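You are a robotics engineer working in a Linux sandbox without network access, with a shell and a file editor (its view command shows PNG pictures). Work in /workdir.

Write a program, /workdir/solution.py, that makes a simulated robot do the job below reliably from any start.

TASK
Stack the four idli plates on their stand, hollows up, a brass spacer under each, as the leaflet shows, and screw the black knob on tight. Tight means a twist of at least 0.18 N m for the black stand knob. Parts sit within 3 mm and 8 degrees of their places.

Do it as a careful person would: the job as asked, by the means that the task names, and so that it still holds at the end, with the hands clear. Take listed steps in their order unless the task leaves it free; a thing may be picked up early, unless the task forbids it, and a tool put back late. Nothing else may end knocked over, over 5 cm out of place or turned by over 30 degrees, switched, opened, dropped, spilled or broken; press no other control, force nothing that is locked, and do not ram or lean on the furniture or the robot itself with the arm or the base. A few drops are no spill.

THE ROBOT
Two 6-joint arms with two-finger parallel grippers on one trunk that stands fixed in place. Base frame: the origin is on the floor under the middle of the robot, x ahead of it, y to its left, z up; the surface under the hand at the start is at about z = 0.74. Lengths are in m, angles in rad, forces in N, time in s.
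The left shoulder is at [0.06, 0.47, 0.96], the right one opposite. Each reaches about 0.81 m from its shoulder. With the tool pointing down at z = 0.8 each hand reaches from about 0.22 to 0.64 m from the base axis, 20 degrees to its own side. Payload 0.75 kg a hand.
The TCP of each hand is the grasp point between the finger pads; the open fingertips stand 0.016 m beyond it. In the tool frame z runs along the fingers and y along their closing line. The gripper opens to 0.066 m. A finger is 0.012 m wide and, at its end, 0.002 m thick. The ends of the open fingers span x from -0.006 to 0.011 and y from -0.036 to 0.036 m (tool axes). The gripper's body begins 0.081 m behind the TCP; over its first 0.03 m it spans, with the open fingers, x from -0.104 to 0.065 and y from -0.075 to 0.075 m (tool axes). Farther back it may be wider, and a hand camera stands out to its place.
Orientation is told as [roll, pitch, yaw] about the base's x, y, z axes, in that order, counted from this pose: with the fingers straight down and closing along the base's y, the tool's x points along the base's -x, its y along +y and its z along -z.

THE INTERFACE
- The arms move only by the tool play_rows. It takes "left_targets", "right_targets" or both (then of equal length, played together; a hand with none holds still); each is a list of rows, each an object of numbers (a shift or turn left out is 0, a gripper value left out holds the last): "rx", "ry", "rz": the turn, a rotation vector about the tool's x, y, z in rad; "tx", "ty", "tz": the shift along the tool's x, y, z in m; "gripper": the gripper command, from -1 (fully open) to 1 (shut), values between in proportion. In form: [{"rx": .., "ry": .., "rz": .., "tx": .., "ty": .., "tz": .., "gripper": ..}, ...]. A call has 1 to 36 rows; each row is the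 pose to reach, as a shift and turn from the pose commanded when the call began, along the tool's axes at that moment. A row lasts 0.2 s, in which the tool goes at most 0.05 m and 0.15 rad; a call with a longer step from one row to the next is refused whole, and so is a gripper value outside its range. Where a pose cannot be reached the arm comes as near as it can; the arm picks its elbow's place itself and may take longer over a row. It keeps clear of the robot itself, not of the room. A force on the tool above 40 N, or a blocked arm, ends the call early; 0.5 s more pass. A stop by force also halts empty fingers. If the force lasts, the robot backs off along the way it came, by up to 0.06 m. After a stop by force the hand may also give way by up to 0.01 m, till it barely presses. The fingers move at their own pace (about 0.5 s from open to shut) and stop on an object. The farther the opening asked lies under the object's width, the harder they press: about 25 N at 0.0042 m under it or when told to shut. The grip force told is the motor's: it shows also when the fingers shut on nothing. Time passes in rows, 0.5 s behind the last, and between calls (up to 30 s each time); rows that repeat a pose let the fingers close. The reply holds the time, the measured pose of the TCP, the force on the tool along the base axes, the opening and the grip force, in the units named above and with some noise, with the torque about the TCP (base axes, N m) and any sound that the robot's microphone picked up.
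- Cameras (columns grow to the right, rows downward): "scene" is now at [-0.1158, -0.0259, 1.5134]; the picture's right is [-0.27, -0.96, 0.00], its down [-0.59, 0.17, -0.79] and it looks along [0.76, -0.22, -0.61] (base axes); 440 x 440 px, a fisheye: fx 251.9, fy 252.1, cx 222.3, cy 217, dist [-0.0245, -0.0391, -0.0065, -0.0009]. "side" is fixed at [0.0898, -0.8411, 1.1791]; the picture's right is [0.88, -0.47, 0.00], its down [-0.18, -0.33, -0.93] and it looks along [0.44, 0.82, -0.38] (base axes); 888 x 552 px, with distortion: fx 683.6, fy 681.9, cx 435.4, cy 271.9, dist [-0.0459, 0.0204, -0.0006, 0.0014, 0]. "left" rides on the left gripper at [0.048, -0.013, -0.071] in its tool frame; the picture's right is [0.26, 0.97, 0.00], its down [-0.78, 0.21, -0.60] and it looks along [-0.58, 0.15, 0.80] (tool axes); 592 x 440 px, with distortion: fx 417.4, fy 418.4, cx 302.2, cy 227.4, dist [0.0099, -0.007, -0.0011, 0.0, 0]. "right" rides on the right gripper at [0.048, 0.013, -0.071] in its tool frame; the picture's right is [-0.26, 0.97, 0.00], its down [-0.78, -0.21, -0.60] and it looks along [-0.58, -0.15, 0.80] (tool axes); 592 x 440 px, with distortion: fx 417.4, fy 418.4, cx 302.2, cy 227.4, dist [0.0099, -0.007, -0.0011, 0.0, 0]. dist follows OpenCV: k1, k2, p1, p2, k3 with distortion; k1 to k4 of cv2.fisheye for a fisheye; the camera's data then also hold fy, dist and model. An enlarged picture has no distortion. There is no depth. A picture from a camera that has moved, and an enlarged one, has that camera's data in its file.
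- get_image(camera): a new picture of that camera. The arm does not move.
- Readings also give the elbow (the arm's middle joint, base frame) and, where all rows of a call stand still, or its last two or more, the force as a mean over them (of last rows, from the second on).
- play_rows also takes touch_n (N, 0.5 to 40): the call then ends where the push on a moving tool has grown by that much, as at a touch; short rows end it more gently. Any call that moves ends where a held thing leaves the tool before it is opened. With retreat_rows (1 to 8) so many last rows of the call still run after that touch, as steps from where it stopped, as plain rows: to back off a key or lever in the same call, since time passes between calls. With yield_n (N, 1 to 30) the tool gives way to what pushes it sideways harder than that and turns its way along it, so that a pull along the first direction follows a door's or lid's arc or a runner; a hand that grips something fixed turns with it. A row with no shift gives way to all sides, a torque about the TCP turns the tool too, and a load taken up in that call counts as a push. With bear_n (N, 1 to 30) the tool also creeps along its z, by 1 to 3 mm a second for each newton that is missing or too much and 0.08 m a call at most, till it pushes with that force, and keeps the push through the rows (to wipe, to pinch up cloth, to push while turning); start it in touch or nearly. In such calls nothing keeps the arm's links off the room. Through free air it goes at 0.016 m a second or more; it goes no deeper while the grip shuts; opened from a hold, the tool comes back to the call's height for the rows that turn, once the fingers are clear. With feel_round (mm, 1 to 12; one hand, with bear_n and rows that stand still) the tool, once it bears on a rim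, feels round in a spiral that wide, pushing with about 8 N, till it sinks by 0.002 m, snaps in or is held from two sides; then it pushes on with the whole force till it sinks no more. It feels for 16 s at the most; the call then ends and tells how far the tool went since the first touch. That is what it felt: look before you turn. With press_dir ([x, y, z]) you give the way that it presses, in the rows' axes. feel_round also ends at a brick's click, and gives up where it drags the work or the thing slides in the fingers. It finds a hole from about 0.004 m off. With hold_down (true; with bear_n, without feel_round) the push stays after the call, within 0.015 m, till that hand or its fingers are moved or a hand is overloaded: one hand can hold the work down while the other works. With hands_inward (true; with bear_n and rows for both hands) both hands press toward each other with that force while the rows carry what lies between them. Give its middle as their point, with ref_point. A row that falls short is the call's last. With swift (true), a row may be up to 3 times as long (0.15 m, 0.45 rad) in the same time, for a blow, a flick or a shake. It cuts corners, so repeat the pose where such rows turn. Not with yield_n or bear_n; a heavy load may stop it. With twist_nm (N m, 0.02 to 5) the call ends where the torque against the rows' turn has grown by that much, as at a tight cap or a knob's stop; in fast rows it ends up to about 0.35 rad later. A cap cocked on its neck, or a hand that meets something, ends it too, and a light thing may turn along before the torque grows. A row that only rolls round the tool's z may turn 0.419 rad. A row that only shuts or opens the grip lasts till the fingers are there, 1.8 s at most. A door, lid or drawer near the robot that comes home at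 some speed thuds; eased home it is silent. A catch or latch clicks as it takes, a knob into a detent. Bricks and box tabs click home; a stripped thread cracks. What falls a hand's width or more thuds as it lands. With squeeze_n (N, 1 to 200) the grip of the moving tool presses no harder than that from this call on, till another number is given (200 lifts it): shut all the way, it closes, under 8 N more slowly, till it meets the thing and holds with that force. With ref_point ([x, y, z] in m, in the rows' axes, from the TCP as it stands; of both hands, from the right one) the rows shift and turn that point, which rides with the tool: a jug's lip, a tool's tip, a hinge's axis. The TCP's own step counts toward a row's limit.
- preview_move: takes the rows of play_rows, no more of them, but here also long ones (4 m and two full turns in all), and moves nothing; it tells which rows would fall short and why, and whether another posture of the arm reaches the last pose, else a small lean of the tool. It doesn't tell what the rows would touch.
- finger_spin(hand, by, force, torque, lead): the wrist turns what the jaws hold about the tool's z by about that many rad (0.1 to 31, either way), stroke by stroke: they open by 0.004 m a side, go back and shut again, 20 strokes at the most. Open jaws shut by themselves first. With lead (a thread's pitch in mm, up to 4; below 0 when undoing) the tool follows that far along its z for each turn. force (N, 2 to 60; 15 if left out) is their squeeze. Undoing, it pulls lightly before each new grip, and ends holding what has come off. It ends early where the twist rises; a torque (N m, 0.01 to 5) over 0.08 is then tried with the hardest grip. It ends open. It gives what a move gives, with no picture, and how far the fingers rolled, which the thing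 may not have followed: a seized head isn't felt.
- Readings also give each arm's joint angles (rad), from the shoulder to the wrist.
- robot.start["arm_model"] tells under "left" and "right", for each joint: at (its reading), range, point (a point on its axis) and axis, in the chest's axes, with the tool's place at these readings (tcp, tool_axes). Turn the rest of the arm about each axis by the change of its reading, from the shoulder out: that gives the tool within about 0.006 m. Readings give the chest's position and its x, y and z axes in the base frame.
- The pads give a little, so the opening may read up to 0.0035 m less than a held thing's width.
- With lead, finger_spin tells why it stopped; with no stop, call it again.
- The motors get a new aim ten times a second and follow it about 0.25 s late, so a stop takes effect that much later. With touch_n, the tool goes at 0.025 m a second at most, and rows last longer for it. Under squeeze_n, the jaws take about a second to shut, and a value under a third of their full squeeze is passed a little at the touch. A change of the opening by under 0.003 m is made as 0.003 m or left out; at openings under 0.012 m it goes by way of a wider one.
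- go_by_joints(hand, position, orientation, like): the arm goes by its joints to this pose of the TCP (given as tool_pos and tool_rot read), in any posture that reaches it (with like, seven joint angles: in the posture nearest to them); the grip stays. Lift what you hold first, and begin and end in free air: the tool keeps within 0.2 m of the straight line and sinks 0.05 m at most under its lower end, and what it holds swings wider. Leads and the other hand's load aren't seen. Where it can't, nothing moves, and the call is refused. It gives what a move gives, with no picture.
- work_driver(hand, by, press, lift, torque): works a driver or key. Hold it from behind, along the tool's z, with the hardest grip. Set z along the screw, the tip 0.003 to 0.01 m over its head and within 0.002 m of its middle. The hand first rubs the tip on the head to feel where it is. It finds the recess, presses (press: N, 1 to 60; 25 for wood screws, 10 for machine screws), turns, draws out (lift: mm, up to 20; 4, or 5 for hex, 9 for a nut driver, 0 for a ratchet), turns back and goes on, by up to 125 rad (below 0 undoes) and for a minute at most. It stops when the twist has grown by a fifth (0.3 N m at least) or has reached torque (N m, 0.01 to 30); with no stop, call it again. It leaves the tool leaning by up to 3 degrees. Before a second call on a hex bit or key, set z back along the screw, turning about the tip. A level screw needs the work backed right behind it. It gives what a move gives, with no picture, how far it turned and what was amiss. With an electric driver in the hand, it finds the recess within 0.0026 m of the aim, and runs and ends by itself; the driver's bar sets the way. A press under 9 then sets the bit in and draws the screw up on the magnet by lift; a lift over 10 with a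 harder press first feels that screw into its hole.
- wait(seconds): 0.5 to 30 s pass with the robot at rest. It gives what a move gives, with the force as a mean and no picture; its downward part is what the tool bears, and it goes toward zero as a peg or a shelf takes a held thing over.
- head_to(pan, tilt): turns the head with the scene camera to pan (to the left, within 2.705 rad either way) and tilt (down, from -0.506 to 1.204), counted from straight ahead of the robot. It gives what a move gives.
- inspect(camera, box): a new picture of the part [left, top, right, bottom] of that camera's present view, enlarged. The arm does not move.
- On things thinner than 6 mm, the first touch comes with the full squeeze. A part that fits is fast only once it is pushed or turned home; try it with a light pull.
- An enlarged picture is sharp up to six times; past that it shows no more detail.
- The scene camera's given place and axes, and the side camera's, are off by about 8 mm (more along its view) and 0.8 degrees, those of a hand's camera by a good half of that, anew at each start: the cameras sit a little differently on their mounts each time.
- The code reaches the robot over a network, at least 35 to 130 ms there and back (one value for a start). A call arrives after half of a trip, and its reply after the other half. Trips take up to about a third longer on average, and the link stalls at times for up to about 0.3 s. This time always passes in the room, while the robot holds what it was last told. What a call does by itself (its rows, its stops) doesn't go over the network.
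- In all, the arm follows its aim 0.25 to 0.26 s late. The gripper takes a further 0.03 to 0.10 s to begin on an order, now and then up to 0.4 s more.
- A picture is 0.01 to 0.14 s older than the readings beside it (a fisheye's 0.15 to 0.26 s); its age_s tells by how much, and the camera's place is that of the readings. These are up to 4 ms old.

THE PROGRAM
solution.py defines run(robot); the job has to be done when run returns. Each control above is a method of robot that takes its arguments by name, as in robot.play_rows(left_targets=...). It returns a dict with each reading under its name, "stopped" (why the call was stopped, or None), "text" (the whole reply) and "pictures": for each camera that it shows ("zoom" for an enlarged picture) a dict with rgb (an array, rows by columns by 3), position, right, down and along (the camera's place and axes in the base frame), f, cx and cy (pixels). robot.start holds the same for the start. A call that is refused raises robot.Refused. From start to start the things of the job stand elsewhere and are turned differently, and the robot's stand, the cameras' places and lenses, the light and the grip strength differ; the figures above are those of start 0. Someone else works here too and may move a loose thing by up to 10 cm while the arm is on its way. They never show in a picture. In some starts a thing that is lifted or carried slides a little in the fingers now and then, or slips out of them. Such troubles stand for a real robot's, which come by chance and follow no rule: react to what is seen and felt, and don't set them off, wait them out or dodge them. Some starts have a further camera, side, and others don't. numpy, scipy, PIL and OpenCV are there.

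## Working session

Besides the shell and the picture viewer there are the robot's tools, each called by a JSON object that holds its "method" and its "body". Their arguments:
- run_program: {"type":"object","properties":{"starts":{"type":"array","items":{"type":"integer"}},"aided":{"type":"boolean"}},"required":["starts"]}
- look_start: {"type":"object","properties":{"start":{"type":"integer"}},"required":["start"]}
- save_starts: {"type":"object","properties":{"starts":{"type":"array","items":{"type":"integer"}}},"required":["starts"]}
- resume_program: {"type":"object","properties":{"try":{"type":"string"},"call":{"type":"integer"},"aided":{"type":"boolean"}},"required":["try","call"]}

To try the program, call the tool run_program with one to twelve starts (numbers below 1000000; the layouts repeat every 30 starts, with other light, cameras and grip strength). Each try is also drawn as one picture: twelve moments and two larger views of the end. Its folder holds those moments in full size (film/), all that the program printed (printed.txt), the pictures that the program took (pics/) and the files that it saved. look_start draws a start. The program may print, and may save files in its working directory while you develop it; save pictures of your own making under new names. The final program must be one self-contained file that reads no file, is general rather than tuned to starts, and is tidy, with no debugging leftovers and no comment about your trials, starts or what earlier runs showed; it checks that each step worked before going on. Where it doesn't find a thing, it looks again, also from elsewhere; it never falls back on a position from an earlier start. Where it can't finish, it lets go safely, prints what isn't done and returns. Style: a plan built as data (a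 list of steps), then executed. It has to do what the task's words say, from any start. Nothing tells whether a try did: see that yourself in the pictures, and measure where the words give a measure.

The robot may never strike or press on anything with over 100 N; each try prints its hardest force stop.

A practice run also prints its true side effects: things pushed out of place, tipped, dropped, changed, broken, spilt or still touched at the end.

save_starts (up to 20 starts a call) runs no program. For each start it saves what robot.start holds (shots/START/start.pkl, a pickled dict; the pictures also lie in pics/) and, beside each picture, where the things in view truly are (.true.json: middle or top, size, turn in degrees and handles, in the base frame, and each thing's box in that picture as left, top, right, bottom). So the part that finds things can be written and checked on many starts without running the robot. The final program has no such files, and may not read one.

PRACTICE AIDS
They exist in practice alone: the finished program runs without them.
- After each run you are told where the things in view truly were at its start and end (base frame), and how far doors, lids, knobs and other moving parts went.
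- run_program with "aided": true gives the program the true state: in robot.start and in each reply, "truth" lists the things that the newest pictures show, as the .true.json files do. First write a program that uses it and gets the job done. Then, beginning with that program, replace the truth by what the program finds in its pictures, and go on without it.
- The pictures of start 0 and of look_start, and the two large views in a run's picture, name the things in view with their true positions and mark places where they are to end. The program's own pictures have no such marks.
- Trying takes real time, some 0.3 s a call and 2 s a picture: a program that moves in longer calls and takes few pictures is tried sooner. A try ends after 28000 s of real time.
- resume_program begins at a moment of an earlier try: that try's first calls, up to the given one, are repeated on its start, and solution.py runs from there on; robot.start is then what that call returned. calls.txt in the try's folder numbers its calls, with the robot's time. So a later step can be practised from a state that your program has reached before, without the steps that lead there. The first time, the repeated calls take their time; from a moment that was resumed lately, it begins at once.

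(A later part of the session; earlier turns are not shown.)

View /workdir/runs/002_start0/pics/001_zoom.png

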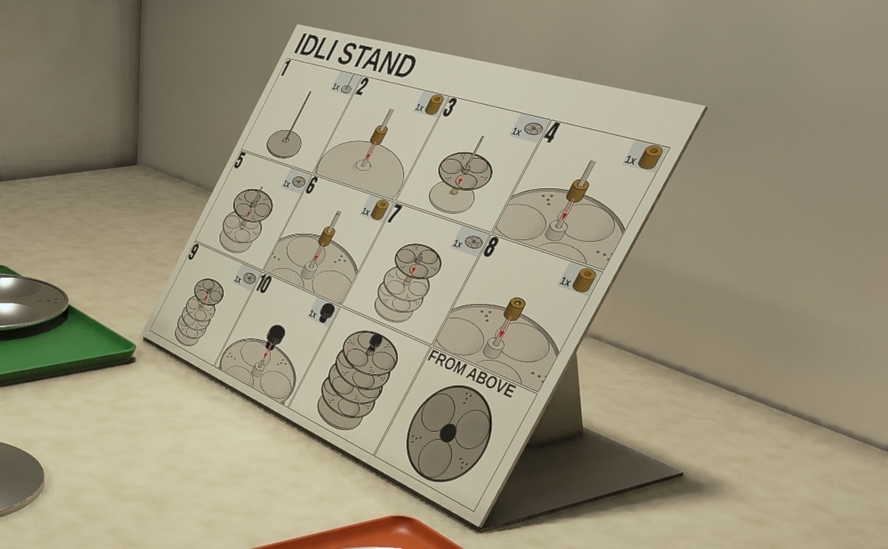

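View /workdir/runs/002_start0/pics/003_zoom.png

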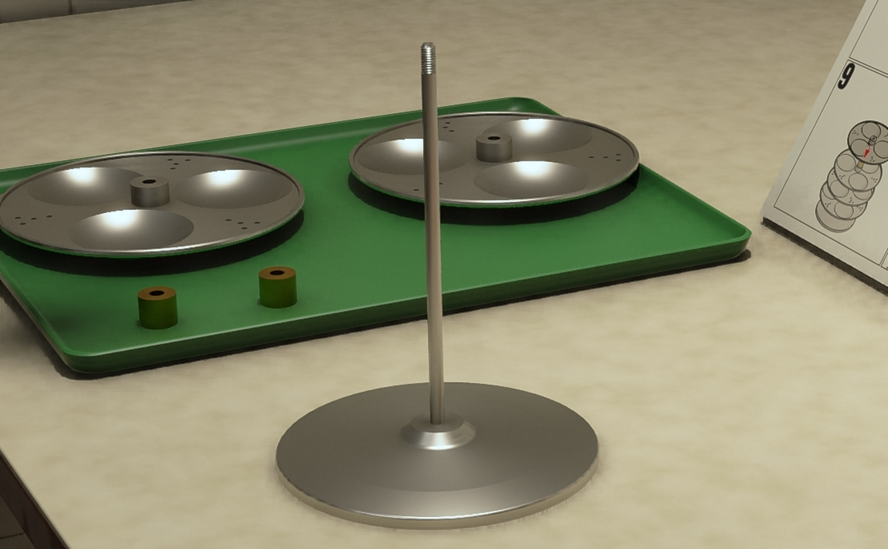

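View /workdir/runs/002_start0/pics/004_zoom.png

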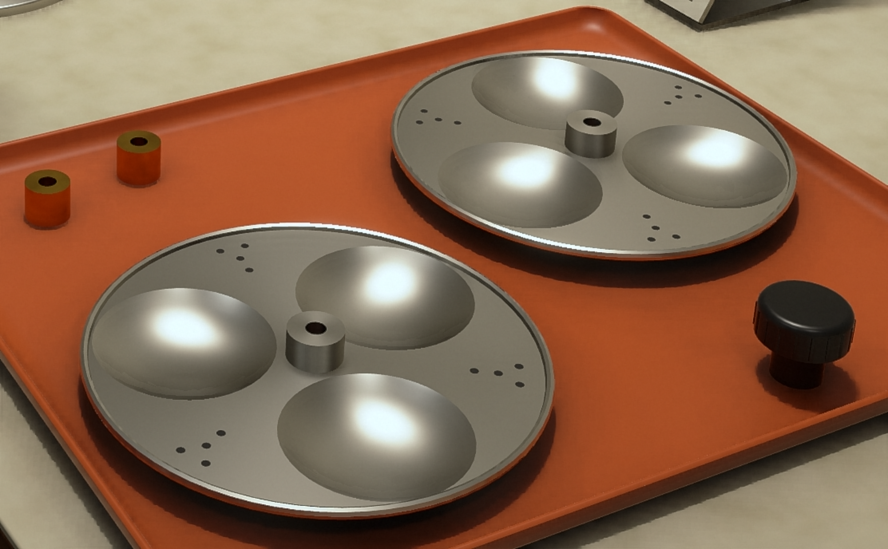

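View /workdir/runs/002_start0/film.png

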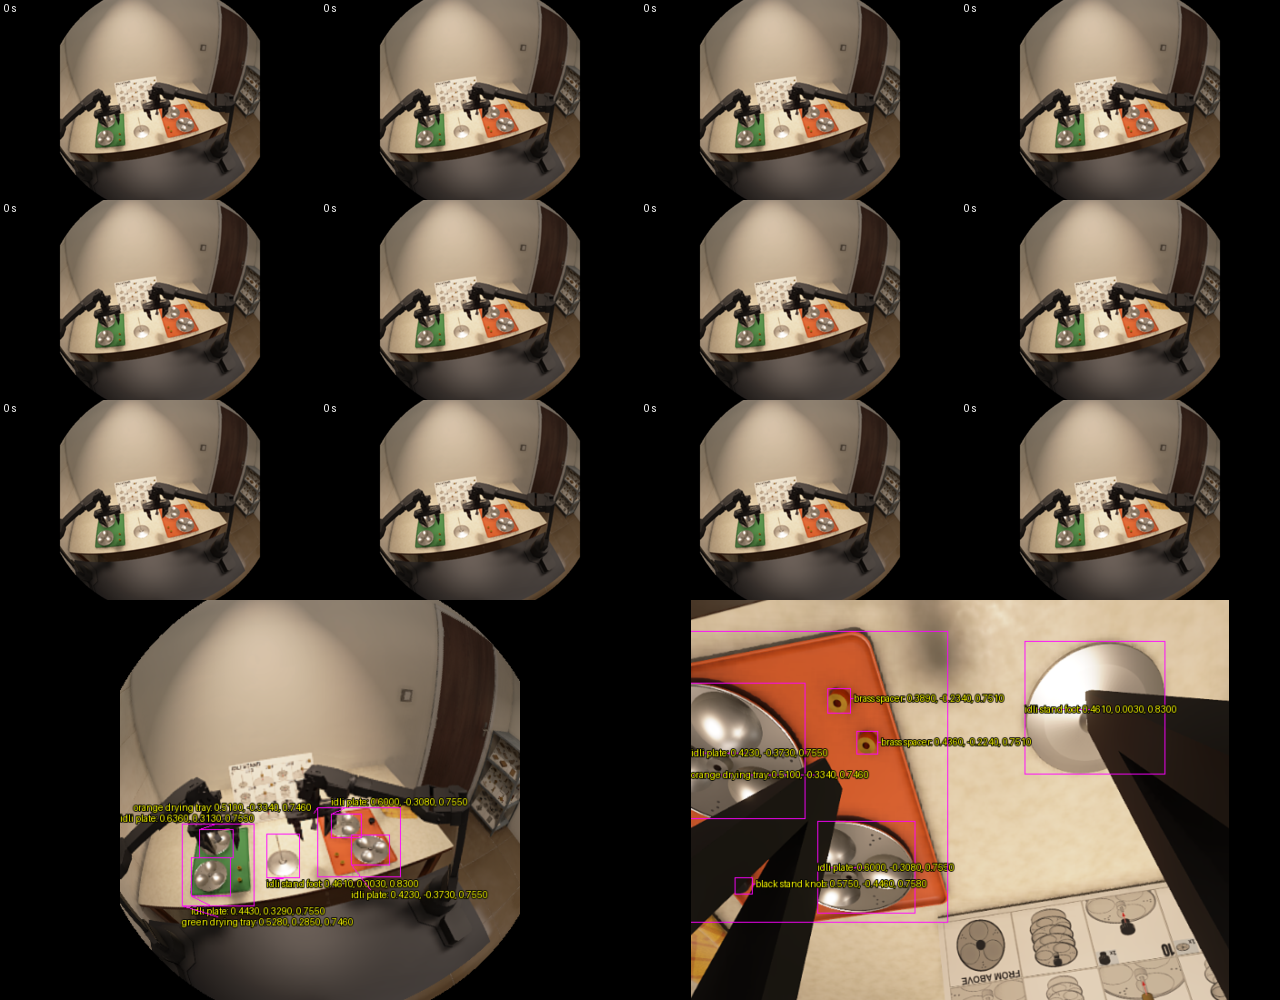

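```bash
cd /workdir; cat > solution.py <<'EOF'
import pickle
def run(robot):
    r=robot.inspect(camera='side',box=[545,222,675,322])
    r=robot.inspect(camera='side',box=[490,190,620,290])
    r=robot.inspect(camera='side',box=[560,150,720,260])
    r=robot.inspect(camera='right',box=[270,300,470,440])
EOF
python3 - <<'EOF'
import pickle,json,glob,numpy as np
for s in range(20):
    d=pickle.load(open(f'shots/{s}/start.pkl','rb'))
    T={}
    for f in glob.glob(f'shots/{s}/pics/*.true.json'):
        for t in json.load(open(f))['things']:
            T[(t['name'],tuple(t['centre']))]=t
    print(s,list(d['pictures']),d['left_tool_pos'],d['right_tool_pos'],d['chest position'])
    for n in ['foot','spacer','plate','knob']:
        print('   ',n,[(t['centre'][:2],t['yaw'],t['tilt']) if n=='plate' else t['centre'][:2] for k,t in sorted(T.items()) if n in k[0]], {tuple(t['size'])+tuple(t['foot_top_z']) for k,t in T.items() if n in k[0]})
    print('   ',[k[0] for k in T if not any(n in k[0] for n in ['foot','spacer','plate','knob'])])
EOF
```

```text
0 ['scene', 'right', 'left', 'side'] [0.3177, 0.1537, 1.0555] [0.3334, -0.1144, 1.0293] [-0.0, -0.0001, 0.96]
    foot [[0.461, 0.003]] {(0.136, 0.136, 0.18, 0.74, 0.92)}
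    spacer [[0.389, -0.234], [0.402, 0.192], [0.436, -0.224], [0.462, 0.192]] {(0.018, 0.018, 0.015, 0.744, 0.759)}
    plate [([0.423, -0.373], -67.0, 0), ([0.443, 0.329], -91.0, 0), ([0.6, -0.308], -17.0, 0), ([0.636, 0.313], -178.0, 0)] {(0.162, 0.162, 0.023, 0.744, 0.767)}
    knob [[0.575, -0.446]] {(0.032, 0.032, 0.029, 0.744, 0.773)}
    ['green drying tray', 'orange drying tray']
1 ['scene', 'right', 'left', 'side'] [0.2646, 0.1166, 1.0712] [0.276, -0.0839, 1.0516] [-0.0002, 0.0002, 0.9599]
    foot [[0.356, 0.02]] {(0.136, 0.136, 0.18, 0.74, 0.92)}
    spacer [[0.295, -0.225], [0.301, 0.22], [0.332, -0.22], [0.361, 0.226]] {(0.018, 0.018, 0.015, 0.744, 0.759)}
    plate [([0.327, 0.36], -84.0, 0), ([0.334, -0.362], -65.0, 0), ([0.507, 0.306], -34.0, 0), ([0.508, -0.29], -15.0, 0)] {(0.162, 0.162, 0.023, 0.744, 0.767)}
    knob [[0.489, -0.478]] {(0.032, 0.032, 0.029, 0.74, 0.769)}
    ['orange drying tray', 'green drying tray']
2 ['scene', 'right', 'left', 'side'] [0.3279, 0.1319, 1.0395] [0.3756, -0.1805, 1.0052] [-0.0001, 0.0001, 0.9601]
    foot [[0.358, 0.027]] {(0.136, 0.136, 0.18, 0.74, 0.92)}
    spacer [[0.282, 0.197], [0.332, -0.218], [0.342, 0.196], [0.374, -0.217]] {(0.018, 0.018, 0.015, 0.744, 0.759)}
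    plate [([0.324, 0.334], -91.0, 0), ([0.332, -0.351], -64.0, 0), ([0.505, -0.275], -14.0, 0), ([0.513, 0.252], -5.0, 0)] {(0.162, 0.162, 0.023, 0.744, 0.767)}
    knob [[0.475, -0.403]] {(0.032, 0.032, 0.029, 0.744, 0.773)}
    ['orange drying tray', 'green drying tray', 'idli stand leaflet']
3 ['scene', 'right', 'left', 'side'] [0.3631, 0.2847, 0.975] [0.2791, -0.0728, 1.0407] [-0.0001, 0.0, 0.9599]
    foot [[0.425, 0.085]] {(0.136, 0.136, 0.18, 0.74, 0.92)}
    spacer [[0.295, -0.125], [0.31, 0.305], [0.344, -0.115], [0.37, 0.306]] {(0.018, 0.018, 0.015, 0.744, 0.759)}
    plate [([0.334, -0.262], -65.0, 0), ([0.347, 0.442], -89.0, 0), ([0.508, -0.19], -15.0, 0), ([0.543, 0.433], 107.0, 0)] {(0.162, 0.162, 0.023, 0.744, 0.767)}
    knob [[0.49, -0.375]] {(0.032, 0.032, 0.029, 0.74, 0.769)}
    ['green drying tray', 'orange drying tray', 'idli stand leaflet']
4 ['scene', 'right', 'left', 'side'] [0.2793, 0.0728, 1.0553] [0.3637, -0.3226, 1.0212] [-0.0, -0.0001, 0.9602]
    foot [[0.52, -0.128]] {(0.136, 0.136, 0.18, 0.74, 0.92)}
    spacer [[0.381, 0.08], [0.392, -0.312], [0.441, 0.082], [0.452, -0.314]] {(0.018, 0.018, 0.015, 0.744, 0.759)}
    plate [([0.417, 0.218], -89.0, 0), ([0.426, -0.45], -67.0, 0), ([0.593, 0.149], -39.0, 0), ([0.602, -0.384], -17.0, 0)] {(0.162, 0.162, 0.023, 0.744, 0.767)}
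    knob [[0.565, -0.511]] {(0.032, 0.032, 0.029, 0.744, 0.773)}
    ['orange drying tray', 'green drying tray']
5 ['scene', 'right', 'left', 'side'] [0.3343, 0.1136, 1.0414] [0.3268, -0.1318, 1.0005] [-0.0, 0.0, 0.9601]
    foot [[0.498, -0.015]] {(0.136, 0.136, 0.18, 0.74, 0.92)}
    spacer [[0.285, -0.228], [0.295, 0.178], [0.345, -0.229], [0.355, 0.18]] {(0.018, 0.018, 0.015, 0.744, 0.759)}
    plate [([0.322, -0.366], -66.0, 0), ([0.328, 0.316], -88.0, 0), ([0.497, -0.296], -16.0, 0), ([0.577, 0.31], 20.0, 1)] {(0.162, 0.162, 0.023, 0.744, 0.767), (0.162, 0.162, 0.023, 0.742, 0.771)}
    knob [[0.463, -0.423]] {(0.032, 0.032, 0.029, 0.744, 0.773)}
    ['orange drying tray', 'green drying tray', 'idli stand leaflet']
6 ['scene', 'right', 'left', 'side'] [0.3031, 0.1824, 1.0786] [0.3349, -0.1113, 1.0256] [0.0, 0.0001, 0.9599]
    foot [[0.519, 0.027]] {(0.136, 0.136, 0.18, 0.74, 0.92)}
    spacer [[0.43, 0.244], [0.445, -0.175], [0.49, 0.245], [0.494, -0.166]] {(0.018, 0.018, 0.015, 0.744, 0.759)}
    plate [([0.467, 0.382], -89.0, 0), ([0.476, -0.313], -60.0, 0), ([0.642, 0.313], -39.0, 0), ([0.644, -0.227], -10.0, 0)] {(0.162, 0.162, 0.023, 0.744, 0.767)}
    knob [[0.621, -0.357]] {(0.032, 0.032, 0.029, 0.744, 0.773)}
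    ['orange drying tray']
7 ['scene', 'right', 'left', 'side'] [0.2836, 0.0509, 1.0406] [0.3548, -0.2203, 0.9947] [-0.0002, 0.0001, 0.9599]
    foot [[0.569, -0.094]] {(0.136, 0.136, 0.18, 0.74, 0.92)}
    spacer [[0.325, 0.152], [0.34, -0.265], [0.385, 0.152], [0.4, -0.265]] {(0.018, 0.018, 0.015, 0.744, 0.759)}
    plate [([0.365, 0.289], -90.0, 0), ([0.381, -0.402], -64.0, 0), ([0.538, 0.216], -40.0, 0), ([0.554, -0.327], -14.0, 0)] {(0.162, 0.162, 0.023, 0.744, 0.767)}
    knob [[0.523, -0.456]] {(0.032, 0.032, 0.029, 0.744, 0.773)}
    ['orange drying tray', 'green drying tray']
8 ['scene', 'right', 'left', 'side'] [0.3304, 0.1243, 1.0037] [0.3644, -0.203, 1.0445] [0.0002, 0.0, 0.96]
    foot [[0.465, -0.01]] {(0.136, 0.136, 0.18, 0.74, 0.92)}
    spacer [[0.288, 0.204], [0.295, -0.225], [0.348, 0.201], [0.355, -0.225]] {(0.018, 0.018, 0.015, 0.744, 0.759)}
    plate [([0.334, -0.362], -65.0, 0), ([0.334, 0.339], -93.0, 0), ([0.508, -0.29], -15.0, 0), ([0.525, 0.234], 4.0, 1)] {(0.162, 0.162, 0.023, 0.744, 0.767), (0.162, 0.162, 0.023, 0.743, 0.769)}
    knob [[0.475, -0.418]] {(0.032, 0.032, 0.029, 0.744, 0.773)}
    ['green drying tray', 'orange drying tray', 'idli stand leaflet']
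9 ['scene', 'right', 'left', 'side'] [0.3832, 0.2679, 1.0616] [0.3481, -0.0541, 0.9957] [0.0, 0.0, 0.9597]
    foot [[0.401, 0.101]] {(0.136, 0.136, 0.18, 0.74, 0.92)}
    spacer [[0.292, 0.284], [0.295, -0.175], [0.352, 0.283], [0.355, -0.175]] {(0.018, 0.018, 0.015, 0.744, 0.759)}
    plate [([0.334, -0.312], -65.0, 0), ([0.335, 0.42], -92.0, 0), ([0.508, -0.24], -15.0, 0), ([0.523, 0.393], 99.0, 0)] {(0.162, 0.162, 0.023, 0.744, 0.767)}
    knob [[0.475, -0.368]] {(0.032, 0.032, 0.029, 0.744, 0.773)}
    ['green drying tray', 'orange drying tray', 'idli stand leaflet']
10 ['scene', 'right', 'left', 'side'] [0.3407, 0.0892, 1.0146] [0.324, -0.1399, 1.0119] [0.0001, 0.0, 0.9601]
    foot [[0.475, -0.063]] {(0.136, 0.136, 0.18, 0.74, 0.92)}
    spacer [[0.292, -0.234], [0.307, 0.161], [0.352, -0.232], [0.367, 0.16]] {(0.018, 0.018, 0.015, 0.744, 0.759)}
    plate [([0.337, -0.37], -63.0, 0), ([0.349, 0.298], -91.0, 0), ([0.508, -0.29], -13.0, 0), ([0.534, 0.316], -100.0, 0)] {(0.162, 0.162, 0.023, 0.744, 0.767)}
    knob [[0.48, -0.419]] {(0.032, 0.032, 0.029, 0.744, 0.773)}
    ['green drying tray', 'orange drying tray', 'idli stand leaflet']
11 ['scene', 'right', 'left', 'side'] [0.3803, 0.1716, 0.9937] [0.3852, -0.1592, 0.9823] [-0.0002, -0.0, 0.96]
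    foot [[0.521, 0.006]] {(0.136, 0.136, 0.18, 0.74, 0.92)}
    spacer [[0.33, 0.234], [0.352, -0.184], [0.39, 0.235], [0.412, -0.188]] {(0.018, 0.018, 0.015, 0.744, 0.759)}
    plate [([0.368, 0.372], -89.0, 0), ([0.381, -0.323], -69.0, 0), ([0.542, 0.302], -39.0, 0), ([0.56, -0.265], -19.0, 0)] {(0.162, 0.162, 0.023, 0.744, 0.767)}
    knob [[0.517, -0.39]] {(0.032, 0.032, 0.029, 0.744, 0.773)}
    ['orange drying tray', 'green drying tray']
12 ['scene', 'right', 'left', 'side'] [0.3475, 0.0552, 0.9921] [0.3118, -0.1665, 1.0491] [0.0, 0.0002, 0.96]
    foot [[0.438, -0.038]] {(0.136, 0.136, 0.18, 0.74, 0.92)}
    spacer [[0.291, -0.274], [0.297, 0.106], [0.351, -0.277], [0.356, 0.108]] {(0.018, 0.018, 0.015, 0.744, 0.759)}
    plate [([0.324, -0.413], -67.0, 0), ([0.329, 0.244], -87.0, 0), ([0.501, -0.348], -17.0, 0), ([0.506, 0.18], -37.0, 0)] {(0.162, 0.162, 0.023, 0.744, 0.767)}
    knob [[0.469, -0.495]] {(0.032, 0.032, 0.029, 0.744, 0.773)}
    ['green drying tray', 'orange drying tray', 'idli stand leaflet']
13 ['scene', 'right', 'left', 'side'] [0.3284, 0.1296, 1.0291] [0.356, -0.2182, 1.0648] [-0.0, -0.0001, 0.9601]
    foot [[0.393, -0.025]] {(0.136, 0.136, 0.18, 0.74, 0.92)}
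    spacer [[0.284, 0.205], [0.295, -0.225], [0.344, 0.196], [0.355, -0.225]] {(0.018, 0.018, 0.015, 0.744, 0.759)}
    plate [([0.334, -0.362], -65.0, 0), ([0.342, 0.335], -98.0, 0), ([0.504, 0.239], -48.0, 0), ([0.508, -0.29], -15.0, 0)] {(0.162, 0.162, 0.023, 0.744, 0.767)}
    knob [[0.489, -0.493]] {(0.032, 0.032, 0.029, 0.74, 0.769)}
    ['green drying tray', 'orange drying tray']
14 ['scene', 'right', 'left', 'side'] [0.3372, 0.102, 1.007] [0.3715, -0.2478, 1.0295] [0.0, -0.0001, 0.96]
    foot [[0.419, -0.101]] {(0.136, 0.136, 0.18, 0.74, 0.92)}
    spacer [[0.326, 0.17], [0.342, -0.276], [0.386, 0.168], [0.402, -0.279]] {(0.018, 0.018, 0.015, 0.744, 0.759)}
    plate [([0.369, 0.306], -92.0, 0), ([0.376, -0.415], -67.0, 0), ([0.541, 0.229], -42.0, 0), ([0.552, -0.35], -17.0, 0)] {(0.162, 0.162, 0.023, 0.744, 0.767)}
    knob [[0.514, -0.476]] {(0.032, 0.032, 0.029, 0.744, 0.773)}
    ['orange drying tray', 'green drying tray']
15 ['scene', 'right', 'left', 'side'] [0.3658, 0.2917, 1.0389] [0.3503, -0.0381, 1.0148] [-0.0, -0.0, 0.96]
    foot [[0.447, 0.126]] {(0.136, 0.136, 0.18, 0.74, 0.92)}
    spacer [[0.279, 0.312], [0.287, -0.127], [0.321, -0.109], [0.339, 0.309]] {(0.018, 0.018, 0.015, 0.744, 0.759)}
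    plate [([0.327, 0.447], -93.0, 0), ([0.335, -0.261], -61.0, 0), ([0.496, 0.364], -43.0, 0), ([0.504, -0.178], -11.0, 0)] {(0.162, 0.162, 0.023, 0.744, 0.767)}
    knob [[0.479, -0.308]] {(0.032, 0.032, 0.029, 0.744, 0.773)}
    ['green drying tray', 'orange drying tray', 'idli stand leaflet']
16 ['scene', 'right', 'left', 'side'] [0.3259, 0.1362, 0.9897] [0.3883, -0.1507, 0.9757] [-0.0, 0.0001, 0.96]
    foot [[0.489, 0.042]] {(0.136, 0.136, 0.18, 0.74, 0.92)}
    spacer [[0.281, 0.218], [0.295, -0.225], [0.341, 0.215], [0.355, -0.225]] {(0.018, 0.018, 0.015, 0.744, 0.759)}
    plate [([0.327, 0.353], -93.0, 0), ([0.334, -0.362], -65.0, 0), ([0.497, 0.272], -43.0, 0), ([0.508, -0.29], -15.0, 0)] {(0.162, 0.162, 0.023, 0.744, 0.767)}
    knob [[0.475, -0.418]] {(0.032, 0.032, 0.029, 0.744, 0.773)}
    ['orange drying tray', 'green drying tray', 'idli stand leaflet']
17 ['scene', 'right', 'left', 'side'] [0.3715, 0.1891, 1.0253] [0.333, -0.1156, 0.993] [-0.0001, 0.0, 0.9598]
    foot [[0.462, 0.01]] {(0.136, 0.136, 0.18, 0.74, 0.92)}
    spacer [[0.33, 0.191], [0.345, -0.175], [0.39, 0.191], [0.405, -0.175]] {(0.018, 0.018, 0.015, 0.744, 0.759)}
    plate [([0.369, 0.328], -90.0, 0), ([0.384, -0.312], -65.0, 0), ([0.543, 0.256], -40.0, 0), ([0.558, -0.24], -15.0, 0)] {(0.162, 0.162, 0.023, 0.744, 0.767)}
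    knob [[0.525, -0.368]] {(0.032, 0.032, 0.029, 0.744, 0.773)}
    ['green drying tray', 'orange drying tray']
18 ['scene', 'right', 'left', 'side'] [0.4107, 0.2266, 1.0009] [0.34, -0.0927, 1.0199] [0.0002, -0.0001, 0.9601]
    foot [[0.534, 0.015]] {(0.136, 0.136, 0.18, 0.74, 0.92)}
    spacer [[0.33, 0.244], [0.344, -0.164], [0.389, -0.178], [0.39, 0.245]] {(0.018, 0.018, 0.015, 0.744, 0.759)}
    plate [([0.367, 0.381], -89.0, 0), ([0.384, -0.312], -65.0, 0), ([0.542, 0.312], -39.0, 0), ([0.558, -0.24], -15.0, 0)] {(0.162, 0.162, 0.023, 0.744, 0.767)}
    knob [[0.529, -0.429]] {(0.032, 0.032, 0.029, 0.74, 0.769)}
    ['green drying tray', 'orange drying tray', 'idli stand leaflet']
19 ['scene', 'right', 'left', 'side'] [0.3255, 0.1363, 0.9977] [0.3217, -0.1452, 0.9999] [0.0001, -0.0001, 0.9599]
    foot [[0.549, 0.01]] {(0.136, 0.136, 0.18, 0.74, 0.92)}
    spacer [[0.331, 0.21], [0.338, -0.158], [0.383, -0.159], [0.391, 0.209]] {(0.018, 0.018, 0.015, 0.744, 0.759)}
    plate [([0.372, 0.346], -91.0, 0), ([0.383, -0.294], -63.0, 0), ([0.545, 0.272], -41.0, 0), ([0.554, -0.214], -13.0, 0)] {(0.162, 0.162, 0.023, 0.744, 0.767)}
    knob [[0.526, -0.344]] {(0.032, 0.032, 0.029, 0.744, 0.773)}
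    ['orange drying tray', 'green drying tray']
```

{"method": "run_program", "body": {"starts": [0], "aided": true}}

```text
start 0: the program ran to its end; ended at 0 s after 4 calls; force stops 0; side effects: none; picture: runs/003_start0/film.png
truly, at the start (base frame, m): idli stand foot middle [0.461, 0.003, 0.83], turned 43.0 degrees; brass spacer middle [0.402, 0.192, 0.751], turned -91.0 degrees; idli plate middle [0.443, 0.329, 0.755], turned -91.0 degrees; brass spacer middle [0.389, -0.234, 0.751], turned -92.0 degrees; idli plate middle [0.423, -0.373, 0.755], turned -67.0 degrees; brass spacer middle [0.462, 0.192, 0.751], turned -91.0 degrees; idli plate middle [0.636, 0.313, 0.755], turned -178.0 degrees; brass spacer middle [0.436, -0.224, 0.751], turned 87.0 degrees; idli plate middle [0.6, -0.308, 0.755], turned -17.0 degrees; black stand knob middle [0.575, -0.446, 0.758], turned 173.0 degrees; green drying tray middle [0.528, 0.285, 0.746], turned -91.0 degrees; orange drying tray middle [0.51, -0.334, 0.746], turned -92.0 degrees
truly, at the end (base frame, m): idli stand foot middle [0.461, 0.003, 0.83], turned 43.0 degrees; brass spacer middle [0.402, 0.192, 0.751], turned -91.0 degrees; idli plate middle [0.443, 0.329, 0.755], turned -91.0 degrees; brass spacer middle [0.389, -0.234, 0.751], turned -92.0 degrees; idli plate middle [0.423, -0.373, 0.755], turned -67.0 degrees; brass spacer middle [0.462, 0.192, 0.751], turned -91.0 degrees; idli plate middle [0.636, 0.313, 0.755], turned -178.0 degrees; brass spacer middle [0.436, -0.224, 0.751], turned 87.0 degrees; idli plate middle [0.6, -0.308, 0.755], turned -17.0 degrees; black stand knob middle [0.575, -0.446, 0.758], turned 173.0 degrees; green drying tray middle [0.528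, 0.285, 0.746], turned -91.0 degrees; orange drying tray middle [0.51, -0.334, 0.746], turned -92.0 degrees
```

View /workdir/runs/003_start0/pics/001_zoom.png

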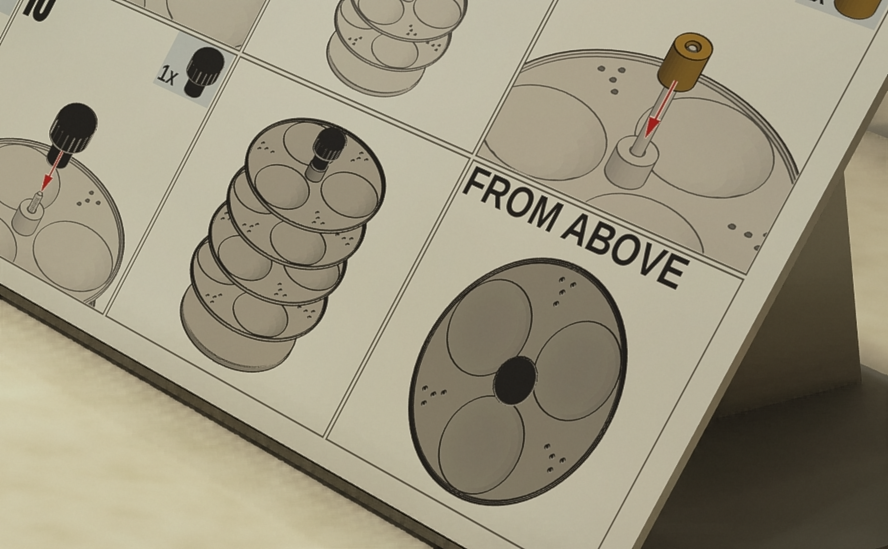

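View /workdir/runs/003_start0/pics/004_zoom.png

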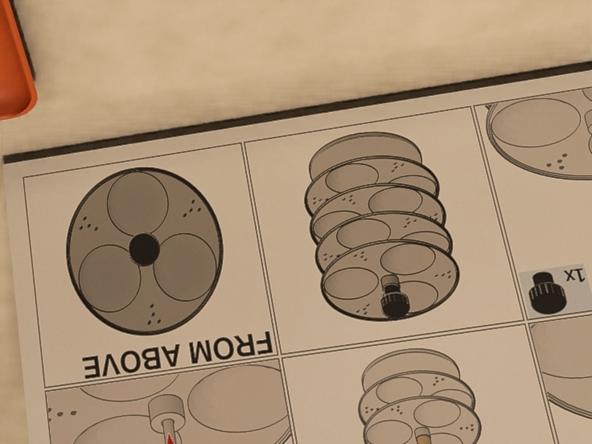

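```bash
mkdir -p /workdir/dev; cd /workdir/dev; cat > base.py <<'EOF'
import math, pickle, time
import numpy as np, cv2
from scipy.spatial.transform import Rotation as Rot
np.set_printoptions(precision=4, suppress=True, linewidth=200)
R0 = np.diag([-1.0, 1.0, -1.0])
def rpy(r=0,p=0,y=0): return Rot.from_euler('xyz',[r,p,y]).as_matrix()@R0
def rv(R): return Rot.from_matrix(R).as_rotvec()
def Rv(v): return Rot.from_rotvec(v).as_matrix()
def grip_cmd(w): return float(np.clip(1-2*w/0.066,-1,1))
class Bot:
    def __init__(s,robot):
        s.r=robot; s.last=robot.start; s.log=[]
        s.cmd={h:s.pose(h) for h in('left','right')}
    def pose(s,h): return np.array(s.last[h+'_tool_pos']), rpy(*s.last[h+'_tool_rot'])
    def call(s,name,**k):
        r=getattr(s.r,name)(**k)
        if 'left_tool_pos' in r: s.last=r
        s.log.append((name,{a:b for a,b in k.items() if not a.endswith('targets')},r))
        return r
    def rows(s,h,p,R,step=0.03,rstep=0.12,grip=None,hold=0):
        p0,Rc=s.cmd[h]
        d=Rc.T@(np.array(p)-p0); w=rv(Rc.T@R)
        n=max(1,int(math.ceil(max(np.linalg.norm(d)/step,np.linalg.norm(w)/rstep))))
        rows=[]
        for i in list(range(1,n+1))+[n]*hold:
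            a=i/n
            row=dict(zip(('tx','ty','tz','rx','ry','rz'),[float(x) for x in np.r_[d*a,w*a]]))
            if grip is not None: row['gripper']=grip
            rows.append(row)
        return rows
    def go(s,h,p,R,step=0.03,rstep=0.12,grip=None,hold=0,**k):
        rows=s.rows(h,p,R,step,rstep,grip,hold)
        r=s.call('play_rows',**{h+'_targets':rows},**k)
        s.cmd[h]=(np.array(p,float),R)
        return r
    def show(s,h,tag=''):
        p,R=s.pose(h); pc,Rc=s.cmd[h]; L=s.last
        print(tag,'t%.1f'%L['time'],h,'p',p,'err mm',np.round((p-pc)*1e3,1),'rot deg',np.round(np.degrees(rv(R@Rc.T)),2),'F',L[h+'_force'],'T',L[h+'_torque'],'w',L[h+'_gripper_width'],L[h+'_gripper_force'],L['stopped'])
    def save(s,name='log.pkl'):
        pickle.dump((s.r.start,s.log),open(name,'wb'))
def truth(d,name): return [t for t in d['truth'] if name in t['name']]
EOF
cat > e1.py <<'EOF'
def run(robot):
    b=Bot(robot); h='right'
    t0=time.time()
    R=rpy(0,0,0.6)
    r=b.go(h,[0.389,-0.234,0.87],R); b.show(h); print(r.keys(), list(r.get('pictures',{})), time.time()-t0); print(r['text'])
    b.call('get_image',camera='right'); print(time.time()-t0); print(b.log[-1][2].keys())
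    b.call('inspect',camera='side',box=[300,60,600,330])
    p=np.array([0.389,-0.234,0.87])
    for ax in range(3):
        for sg in (1,-1):
            for i in range(6):
                p[ax]+=sg*0.001
                b.go(h,p,R); b.show(h,'ax%d %+d'%(ax,sg))
    print(time.time()-t0)
    b.go(h,p,R,grip=grip_cmd(0.018),hold=3); b.show(h)
    b.call('get_image',camera='right')
    b.go(h,[0.35,-0.3,0.9],rpy(0,0,-0.49)); b.show(h)
    b.call('inspect',camera='side',box=[300,60,600,330])
    b.save()
EOF
cat base.py e1.py > ../solution.py
```

```text
(no output)
```

{"method": "run_program", "body": {"starts": [0], "aided": true}}

```text
start 0: the program ran to its end; ended at 36 s after 43 calls; force stops 0; side effects: none; picture: runs/004_start0/film.png
truly, at the start (base frame, m): idli stand foot middle [0.461, 0.003, 0.83], turned 43.0 degrees; brass spacer middle [0.402, 0.192, 0.751], turned -91.0 degrees; idli plate middle [0.443, 0.329, 0.755], turned -91.0 degrees; brass spacer middle [0.389, -0.234, 0.751], turned -92.0 degrees; idli plate middle [0.423, -0.373, 0.755], turned -67.0 degrees; brass spacer middle [0.462, 0.192, 0.751], turned -91.0 degrees; idli plate middle [0.636, 0.313, 0.755], turned -178.0 degrees; brass spacer middle [0.436, -0.224, 0.751], turned 87.0 degrees; idli plate middle [0.6, -0.308, 0.755], turned -17.0 degrees; black stand knob middle [0.575, -0.446, 0.758], turned 173.0 degrees; green drying tray middle [0.528, 0.285, 0.746], turned -91.0 degrees; orange drying tray middle [0.51, -0.334, 0.746], turned -92.0 degrees
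truly, at the end (base frame, m): idli stand foot middle [0.461, 0.003, 0.83], turned 43.0 degrees; brass spacer middle [0.402, 0.192, 0.751], turned -91.0 degrees; idli plate middle [0.443, 0.329, 0.755], turned -91.0 degrees; brass spacer middle [0.389, -0.234, 0.751], turned -92.0 degrees; idli plate middle [0.423, -0.373, 0.755], turned -67.0 degrees; brass spacer middle [0.462, 0.192, 0.751], turned -91.0 degrees; idli plate middle [0.636, 0.313, 0.755], turned -178.0 degrees; brass spacer middle [0.436, -0.224, 0.751], turned 87.0 degrees; idli plate middle [0.6, -0.308, 0.755], turned -17.0 degrees; black stand knob middle [0.575, -0.446, 0.758], turned 173.0 degrees; orange drying tray middle [0.51, -0.334, 0.746], turned -92.0 degrees; green drying tray middle [0.528, 0.285, 0.746], turned -91.0 degrees
one
ax1 -1 t20.9 right p [ 0.389  -0.2298  0.8702] err mm [0.  3.2 0.2] rot deg [ 0.45 -0.04  0.06] F [2.1, 2.0, 0.0] T [-0.02, -0.03, 0.03] w 0.066 0.0 None
ax1 -1 t21.7 right p [ 0.3898 -0.2311  0.8703] err mm [0.8 2.9 0.3] rot deg [ 0.45 -0.04  0.06] F [5.1, 4.2, 0.4] T [-0.08, 0.04, 0.01] w 0.066 0.0 None
ax2 +1 t22.5 right p [ 0.3897 -0.2312  0.8702] err mm [ 0.7  2.8 -0.8] rot deg [ 0.45 -0.04  0.06] F [3.2, 2.4, -1.1] T [0.03, -0.11, 0.0] w 0.066 0.0 None
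ax2 +1 t23.3 right p [ 0.3896 -0.2313  0.8702] err mm [ 0.6  2.7 -1.8] rot deg [ 0.43 -0.12 -0.06] F [3.7, 2.8, -1.6] T [0.04, -0.1, 0.07] w 0.066 0.1 None
ax2 +1 t24.1 right p [ 0.3895 -0.2314  0.8702] err mm [ 0.5  2.6 -2.8] rot deg [ 0.43 -0.12 -0.06] F [6.3, 3.8, -1.6] T [0.07, -0.13, 0.0] w 0.066 0.1 None
ax2 +1 t24.9 right p [ 0.3889 -0.2317  0.8701] err mm [-0.1  2.3 -3.9] rot deg [ 0.3   0.07 -0.06] F [5.0, 3.8, -1.7] T [0.09, -0.15, 0.03] w 0.066 0.0 None
ax2 +1 t25.7 right p [ 0.3878 -0.2324  0.8703] err mm [-1.2  1.6 -4.7] rot deg [ 0.14  0.3  -0.06] F [3.2, 3.9, -1.9] T [0.07, -0.12, 0.02] w 0.066 0.1 None
ax2 +1 t26.5 right p [ 0.3874 -0.2328  0.8702] err mm [-1.6  1.2 -5.8] rot deg [ 0.01  0.49 -0.06] F [3.2, 2.4, -4.0] T [0.07, -0.18, -0.01] w 0.066 0.1 None
ax2 -1 t27.4 right p [ 0.3874 -0.2328  0.8704] err mm [-1.6  1.2 -4.6] rot deg [ 0.01  0.49 -0.06] F [5.7, 3.9, -0.6] T [-0.07, 0.12, 0.0] w 0.066 0.0 None
ax2 -1 t28.2 right p [ 0.3878 -0.2325  0.8704] err mm [-1.2  1.5 -3.6] rot deg [ 0.07  0.4  -0.06] F [5.0, 4.2, -1.9] T [-0.11, 0.16, -0.02] w 0.066 0.0 None
ax2 -1 t29.0 right p [ 0.388  -0.2323  0.8706] err mm [-1.   1.7 -2.4] rot deg [ 0.17  0.26 -0.06] F [4.4, 3.1, -0.5] T [-0.17, 0.18, 0.02] w 0.066 0.0 None
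ax2 -1 t29.8 right p [ 0.3885 -0.2323  0.8705] err mm [-0.5  1.7 -1.5] rot deg [0.3  0.07 0.  ] F [4.1, 3.5, -0.4] T [-0.14, 0.11, -0.03] w 0.066 0.1 None
ax2 -1 t30.6 right p [ 0.3888 -0.2322  0.8705] err mm [-0.2  1.8 -0.5] rot deg [0.33 0.02 0.  ] F [3.9, 2.7, 0.9] T [-0.13, 0.16, 0.01] w 0.066 0.1 None
ax2 -1 t31.4 right p [ 0.3892 -0.2314  0.8706] err mm [0.2 2.6 0.6] rot deg [ 0.4  -0.07  0.  ] F [2.0, 1.6, 0.5] T [-0.12, 0.14, 0.01] w 0.066 0.0 None
34.361802101135254
 t33.4 right p [ 0.3889 -0.2318  0.8706] err mm [-0.1  2.2  0.6] rot deg [0.33 0.02 0.  ] F [-1.9, -0.9, 0.9] T [0.17, -0.14, -0.03] w 0.018 0.1 None
 t36.1 right p [ 0.3508 -0.298   0.8972] err mm [ 0.8  2.  -2.8] rot deg [0.32 0.35 0.46] F [6.3, 4.3, -1.5] T [0.03, -0.04, 0.02] w 0.018 0.0 None
```

```bash
cd /workdir/runs/004_start0; ls . pics; head -48 printed.txt | cut -c1-260
```

```text
.:
calls.txt
film
film.png
log.pkl
pics
printed.txt
solution.py

pics:
000_left.json
000_left.png
000_right.json
000_right.png
000_scene.json
000_scene.png
000_side.json
000_side.png
002_right.json
002_right.png
003_zoom.json
003_zoom.png
047_right.json
047_right.png
049_zoom.json
049_zoom.png
 t2.0 right p [ 0.3918 -0.2314  0.8747] err mm [2.8 2.6 4.7] rot deg [ 0.71 -0.63 -0.06] F [1.3, 0.9, 2.8] T [-0.12, 0.03, 0.06] w 0.066 0.1 None
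dict_keys(['stopped', 'text', 'time', 'left_tool_pos', 'left_tool_rot', 'left_force', 'left_torque', 'left_gripper_width', 'left_gripper_force', 'left_joint angles', 'left_elbow', 'right_tool_pos', 'right_tool_rot', 'right_force', 'right_torque', 'right_grippe
time: 2.0
left_tool_pos: [0.3179, 0.1539, 1.0555]
left_tool_rot: [0.014, 0.011, -0.003]
left_force: [1.0, -1.7, 0.4]
left_torque: [-0.02, 0.1, -0.01]
left_gripper_width: 0.066
left_gripper_force: 0.0
left_joint angles: [0.887, 0.178, 0.0, 1.358, 0.0, 1.623, 0.883]
left_elbow: [0.131, 0.384, 1.2451]
right_tool_pos: [0.3918, -0.2314, 0.8747]
right_tool_rot: [0.004, -0.016, 0.599]
right_force: [1.3, 0.9, 2.8]
right_torque: [-0.12, 0.03, 0.06]
right_gripper_width: 0.066
right_gripper_force: 0.1
right_joint angles: [0.621, 0.307, 0.0, 1.799, 0.003, 1.018, 0.021]
right_elbow: [0.18, -0.384, 1.228]
right joints allow a turn about the tool's z of: [2.967, -2.967]
chest position: [-0.0, -0.0001, 0.96]
chest axes: [[1.0, 0.0, 0.0], [0.0, 1.0, 0.0], [0.0, 0.0, 1.0]]
head pan, tilt: [-0.276, 0.656]
3.1421456336975098
dict_keys(['stopped', 'text', 'taken', 'truth', 'pictures'])
ax0 +1 t3.0 right p [ 0.3917 -0.2314  0.8742] err mm [1.7 2.6 4.2] rot deg [ 0.77 -0.72 -0.06] F [-1.3, -0.6, 1.3] T [-0.01, -0.11, 0.07] w 0.066 0.1 None
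ax0 +1 t3.9 right p [ 0.3915 -0.2315  0.8742] err mm [0.5 2.5 4.2] rot deg [ 0.71 -0.63 -0.06] F [-1.4, 0.1, 1.4] T [-0.01, -0.13, 0.03] w 0.066 0.0 None
ax0 +1 t4.7 right p [ 0.3914 -0.2318  0.8729] err mm [-0.6  2.2  2.9] rot deg [ 0.59 -0.56  0.  ] F [-3.4, -2.4, 0.5] T [0.07, -0.12, 0.03] w 0.066 0.1 None
ax0 +1 t5.5 right p [ 0.3915 -0.2322  0.8721] err mm [-1.5  1.8  2.1] rot deg [ 0.53 -0.47  0.  ] F [-3.5, -2.3, 0.2] T [0.0, -0.14, 0.01] w 0.066 0.0 None
ax0 +1 t6.3 right p [ 0.3919 -0.2328  0.8709] err mm [-2.1  1.2  0.9] rot deg [ 0.48 -0.3   0.  ] F [-6.7, -3.8, -0.1] T [0.03, -0.12, 0.04] w 0.066 0.0 None
ax0 +1 t7.1 right p [ 0.3932 -0.2341  0.8716] err mm [-1.8 -0.1  1.6] rot deg [ 0.48 -0.3   0.  ] F [-6.0, -4.1, -0.2] T [0.03, -0.25, 0.03] w 0.066 0.0 None
ax0 -1 t7.9 right p [ 0.3933 -0.2341  0.8716] err mm [-0.7 -0.1  1.6] rot deg [ 0.48 -0.3   0.  ] F [-5.2, -5.1, 0.6] T [0.0, -0.13, 0.03] w 0.066 0.0 None
ax0 -1 t8.7 right p [ 0.3934 -0.234   0.8716] err mm [0.4 0.  1.6] rot deg [ 0.48 -0.3   0.  ] F [-2.5, -3.0, 0.2] T [-0.03, -0.02, 0.06] w 0.066 0.0 None
ax0 -1 t9.5 right p [ 0.3935 -0.234   0.8716] err mm [1.5 0.  1.6] rot deg [ 0.48 -0.3   0.  ] F [-2.2, -1.9, 0.2] T [-0.07, -0.08, 0.03] w 0.066 0.1 None
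ax0 -1 t10.3 right p [ 0.3934 -0.234   0.8715] err mm [2.4 0.  1.5] rot deg [ 0.48 -0.3   0.  ] F [2.3, 0.1, 1.0] T [-0.14, 0.1, 0.04] w 0.066 0.0 None
ax0 -1 t11.1 right p [ 0.3927 -0.2333  0.8711] err mm [2.7 0.7 1.1] rot deg [ 0.48 -0.3   0.  ] F [3.4, 2.1, 0.6] T [-0.15, 0.08, 0.11] w 0.066 0.1 None
ax0 -1 t11.9 right p [ 0.3907 -0.2335  0.8694] err mm [ 1.7  0.5 -0.6] rot deg [ 0.3  -0.14 -0.06] F [3.9, 3.1, 0.1] T [-0.12, 0.07, 0.04] w 0.066 0.0 None
ax1 +1 t12.8 right p [ 0.3902 -0.233   0.8694] err mm [ 1.2  0.  -0.6] rot deg [ 0.3  -0.14 -0.06] F [1.7, 0.1, 0.4] T [-0.07, 0.02, 0.04] w 0.066 0.2 None
ax1 +1 t13.6 right p [ 0.3898 -0.2323  0.8693] err mm [ 0.8 -0.3 -0.7] rot deg [ 0.3  -0.14 -0.06] F [0.7, 0.8, -0.8] T [-0.06, 0.02, -0.01] w 0.066 0.1 None
ax1 +1 t14.4 right p [ 0.3895 -0.2319  0.8693] err mm [ 0.5 -0.9 -0.7] rot deg [ 0.3  -0.14 -0.06] F [-2.1, -1.9, 0.6] T [0.02, -0.09, 0.05] w 0.066 0.0 None
ax1 +1 t15.2 right p [ 0.3891 -0.2314  0.8694] err mm [ 0.1 -1.4 -0.6] rot deg [ 0.3  -0.14 -0.06] F [-1.9, -2.2, -0.1] T [0.03, -0.1, 0.04] w 0.066 0.0 None
ax1 +1 t16.0 right p [ 0.3881 -0.2297  0.8695] err mm [-0.9 -0.7 -0.5] rot deg [ 0.3  -0.14  0.  ] F [-4.2, -3.4, -1.1] T [0.08, -0.2, 0.05] w 0.066 0.0 None
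ax1 +1 t16.8 right p [ 0.3883 -0.2287  0.8702] err mm [-0.7 -0.7  0.2] rot deg [ 0.46 -0.17  0.06] F [-4.7, -4.4, 0.8] T [0.08, -0.2, 0.05] w 0.066 0.1 None
ax1 -1 t17.6 right p [ 0.3882 -0.2287  0.8703] err mm [-0.8  0.3  0.3] rot deg [ 0.46 -0.17  0.06] F [-2.0, -1.3, -0.9] T [0.06, -0.11, 0.06] w 0.066 0.1 None
ax1 -1 t18.4 right p [ 0.3882 -0.2287  0.8703] err mm [-0.8  1.3  0.3] rot deg [ 0.46 -0.17  0.06] F [-0.4, -0.6, -0.3] T [0.01, -0.06, 0.01] w 0.066 0.1 None
ax1 -1 t19.2 right p [ 0.3882 -0.2287  0.8704] err mm [-0.8  2.3  0.4] rot deg [ 0.46 -0.17  0.06] F [-0.1, -0.1, -1.2] T [0.02, -0.12, -0.04] w 0.066 0.1 None
ax1 -1 t20.1 right p [ 0.3886 -0.2292  0.8704] err mm [-0.4  2.8  0.4] rot deg [ 0.46 -0.17  0.06] F [1.8, 0.8, -0.4] T [0.0, -0.02, 0.0] w 0.066 0.0 None
ax1 -1 t20.9 right p [ 0.389  -0.2298  0.8702] err mm [0.  3.2 0.2] rot deg [ 0.45 -0.04  0.06] F [2.1, 2.0, 0.0] T [-0.02, -0.03, 0.03] w 0.066 0.0 None
```

```bash
cd /workdir/runs/004_start0; head -2 printed.txt | tail -1 | cut -c260-; python3 -c "
import cv2,numpy as np
a=cv2.imread('pics/002_right.png');b=cv2.imread('pics/047_right.png');c=cv2.imread('pics/003_zoom.png');d=cv2.imread('pics/049_zoom.png')
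print(c.shape)
g=lambda x:(255*(x/255.)**0.6).astype(np.uint8)
c=cv2.resize(g(c),(592,533));d=cv2.resize(g(d),(592,533))
cv2.imwrite('/tmp/m.png',np.vstack([np.hstack([a,b]),np.hstack([c,d])]))"
```

```text
er_width', 'right_gripper_force', 'right_joint angles', 'right_elbow', "right joints allow a turn about the tool's z of", 'chest position', 'chest axes', 'head pan, tilt', 'truth', 'pictures']) [] 2.0615551471710205
(549, 888, 3)
```

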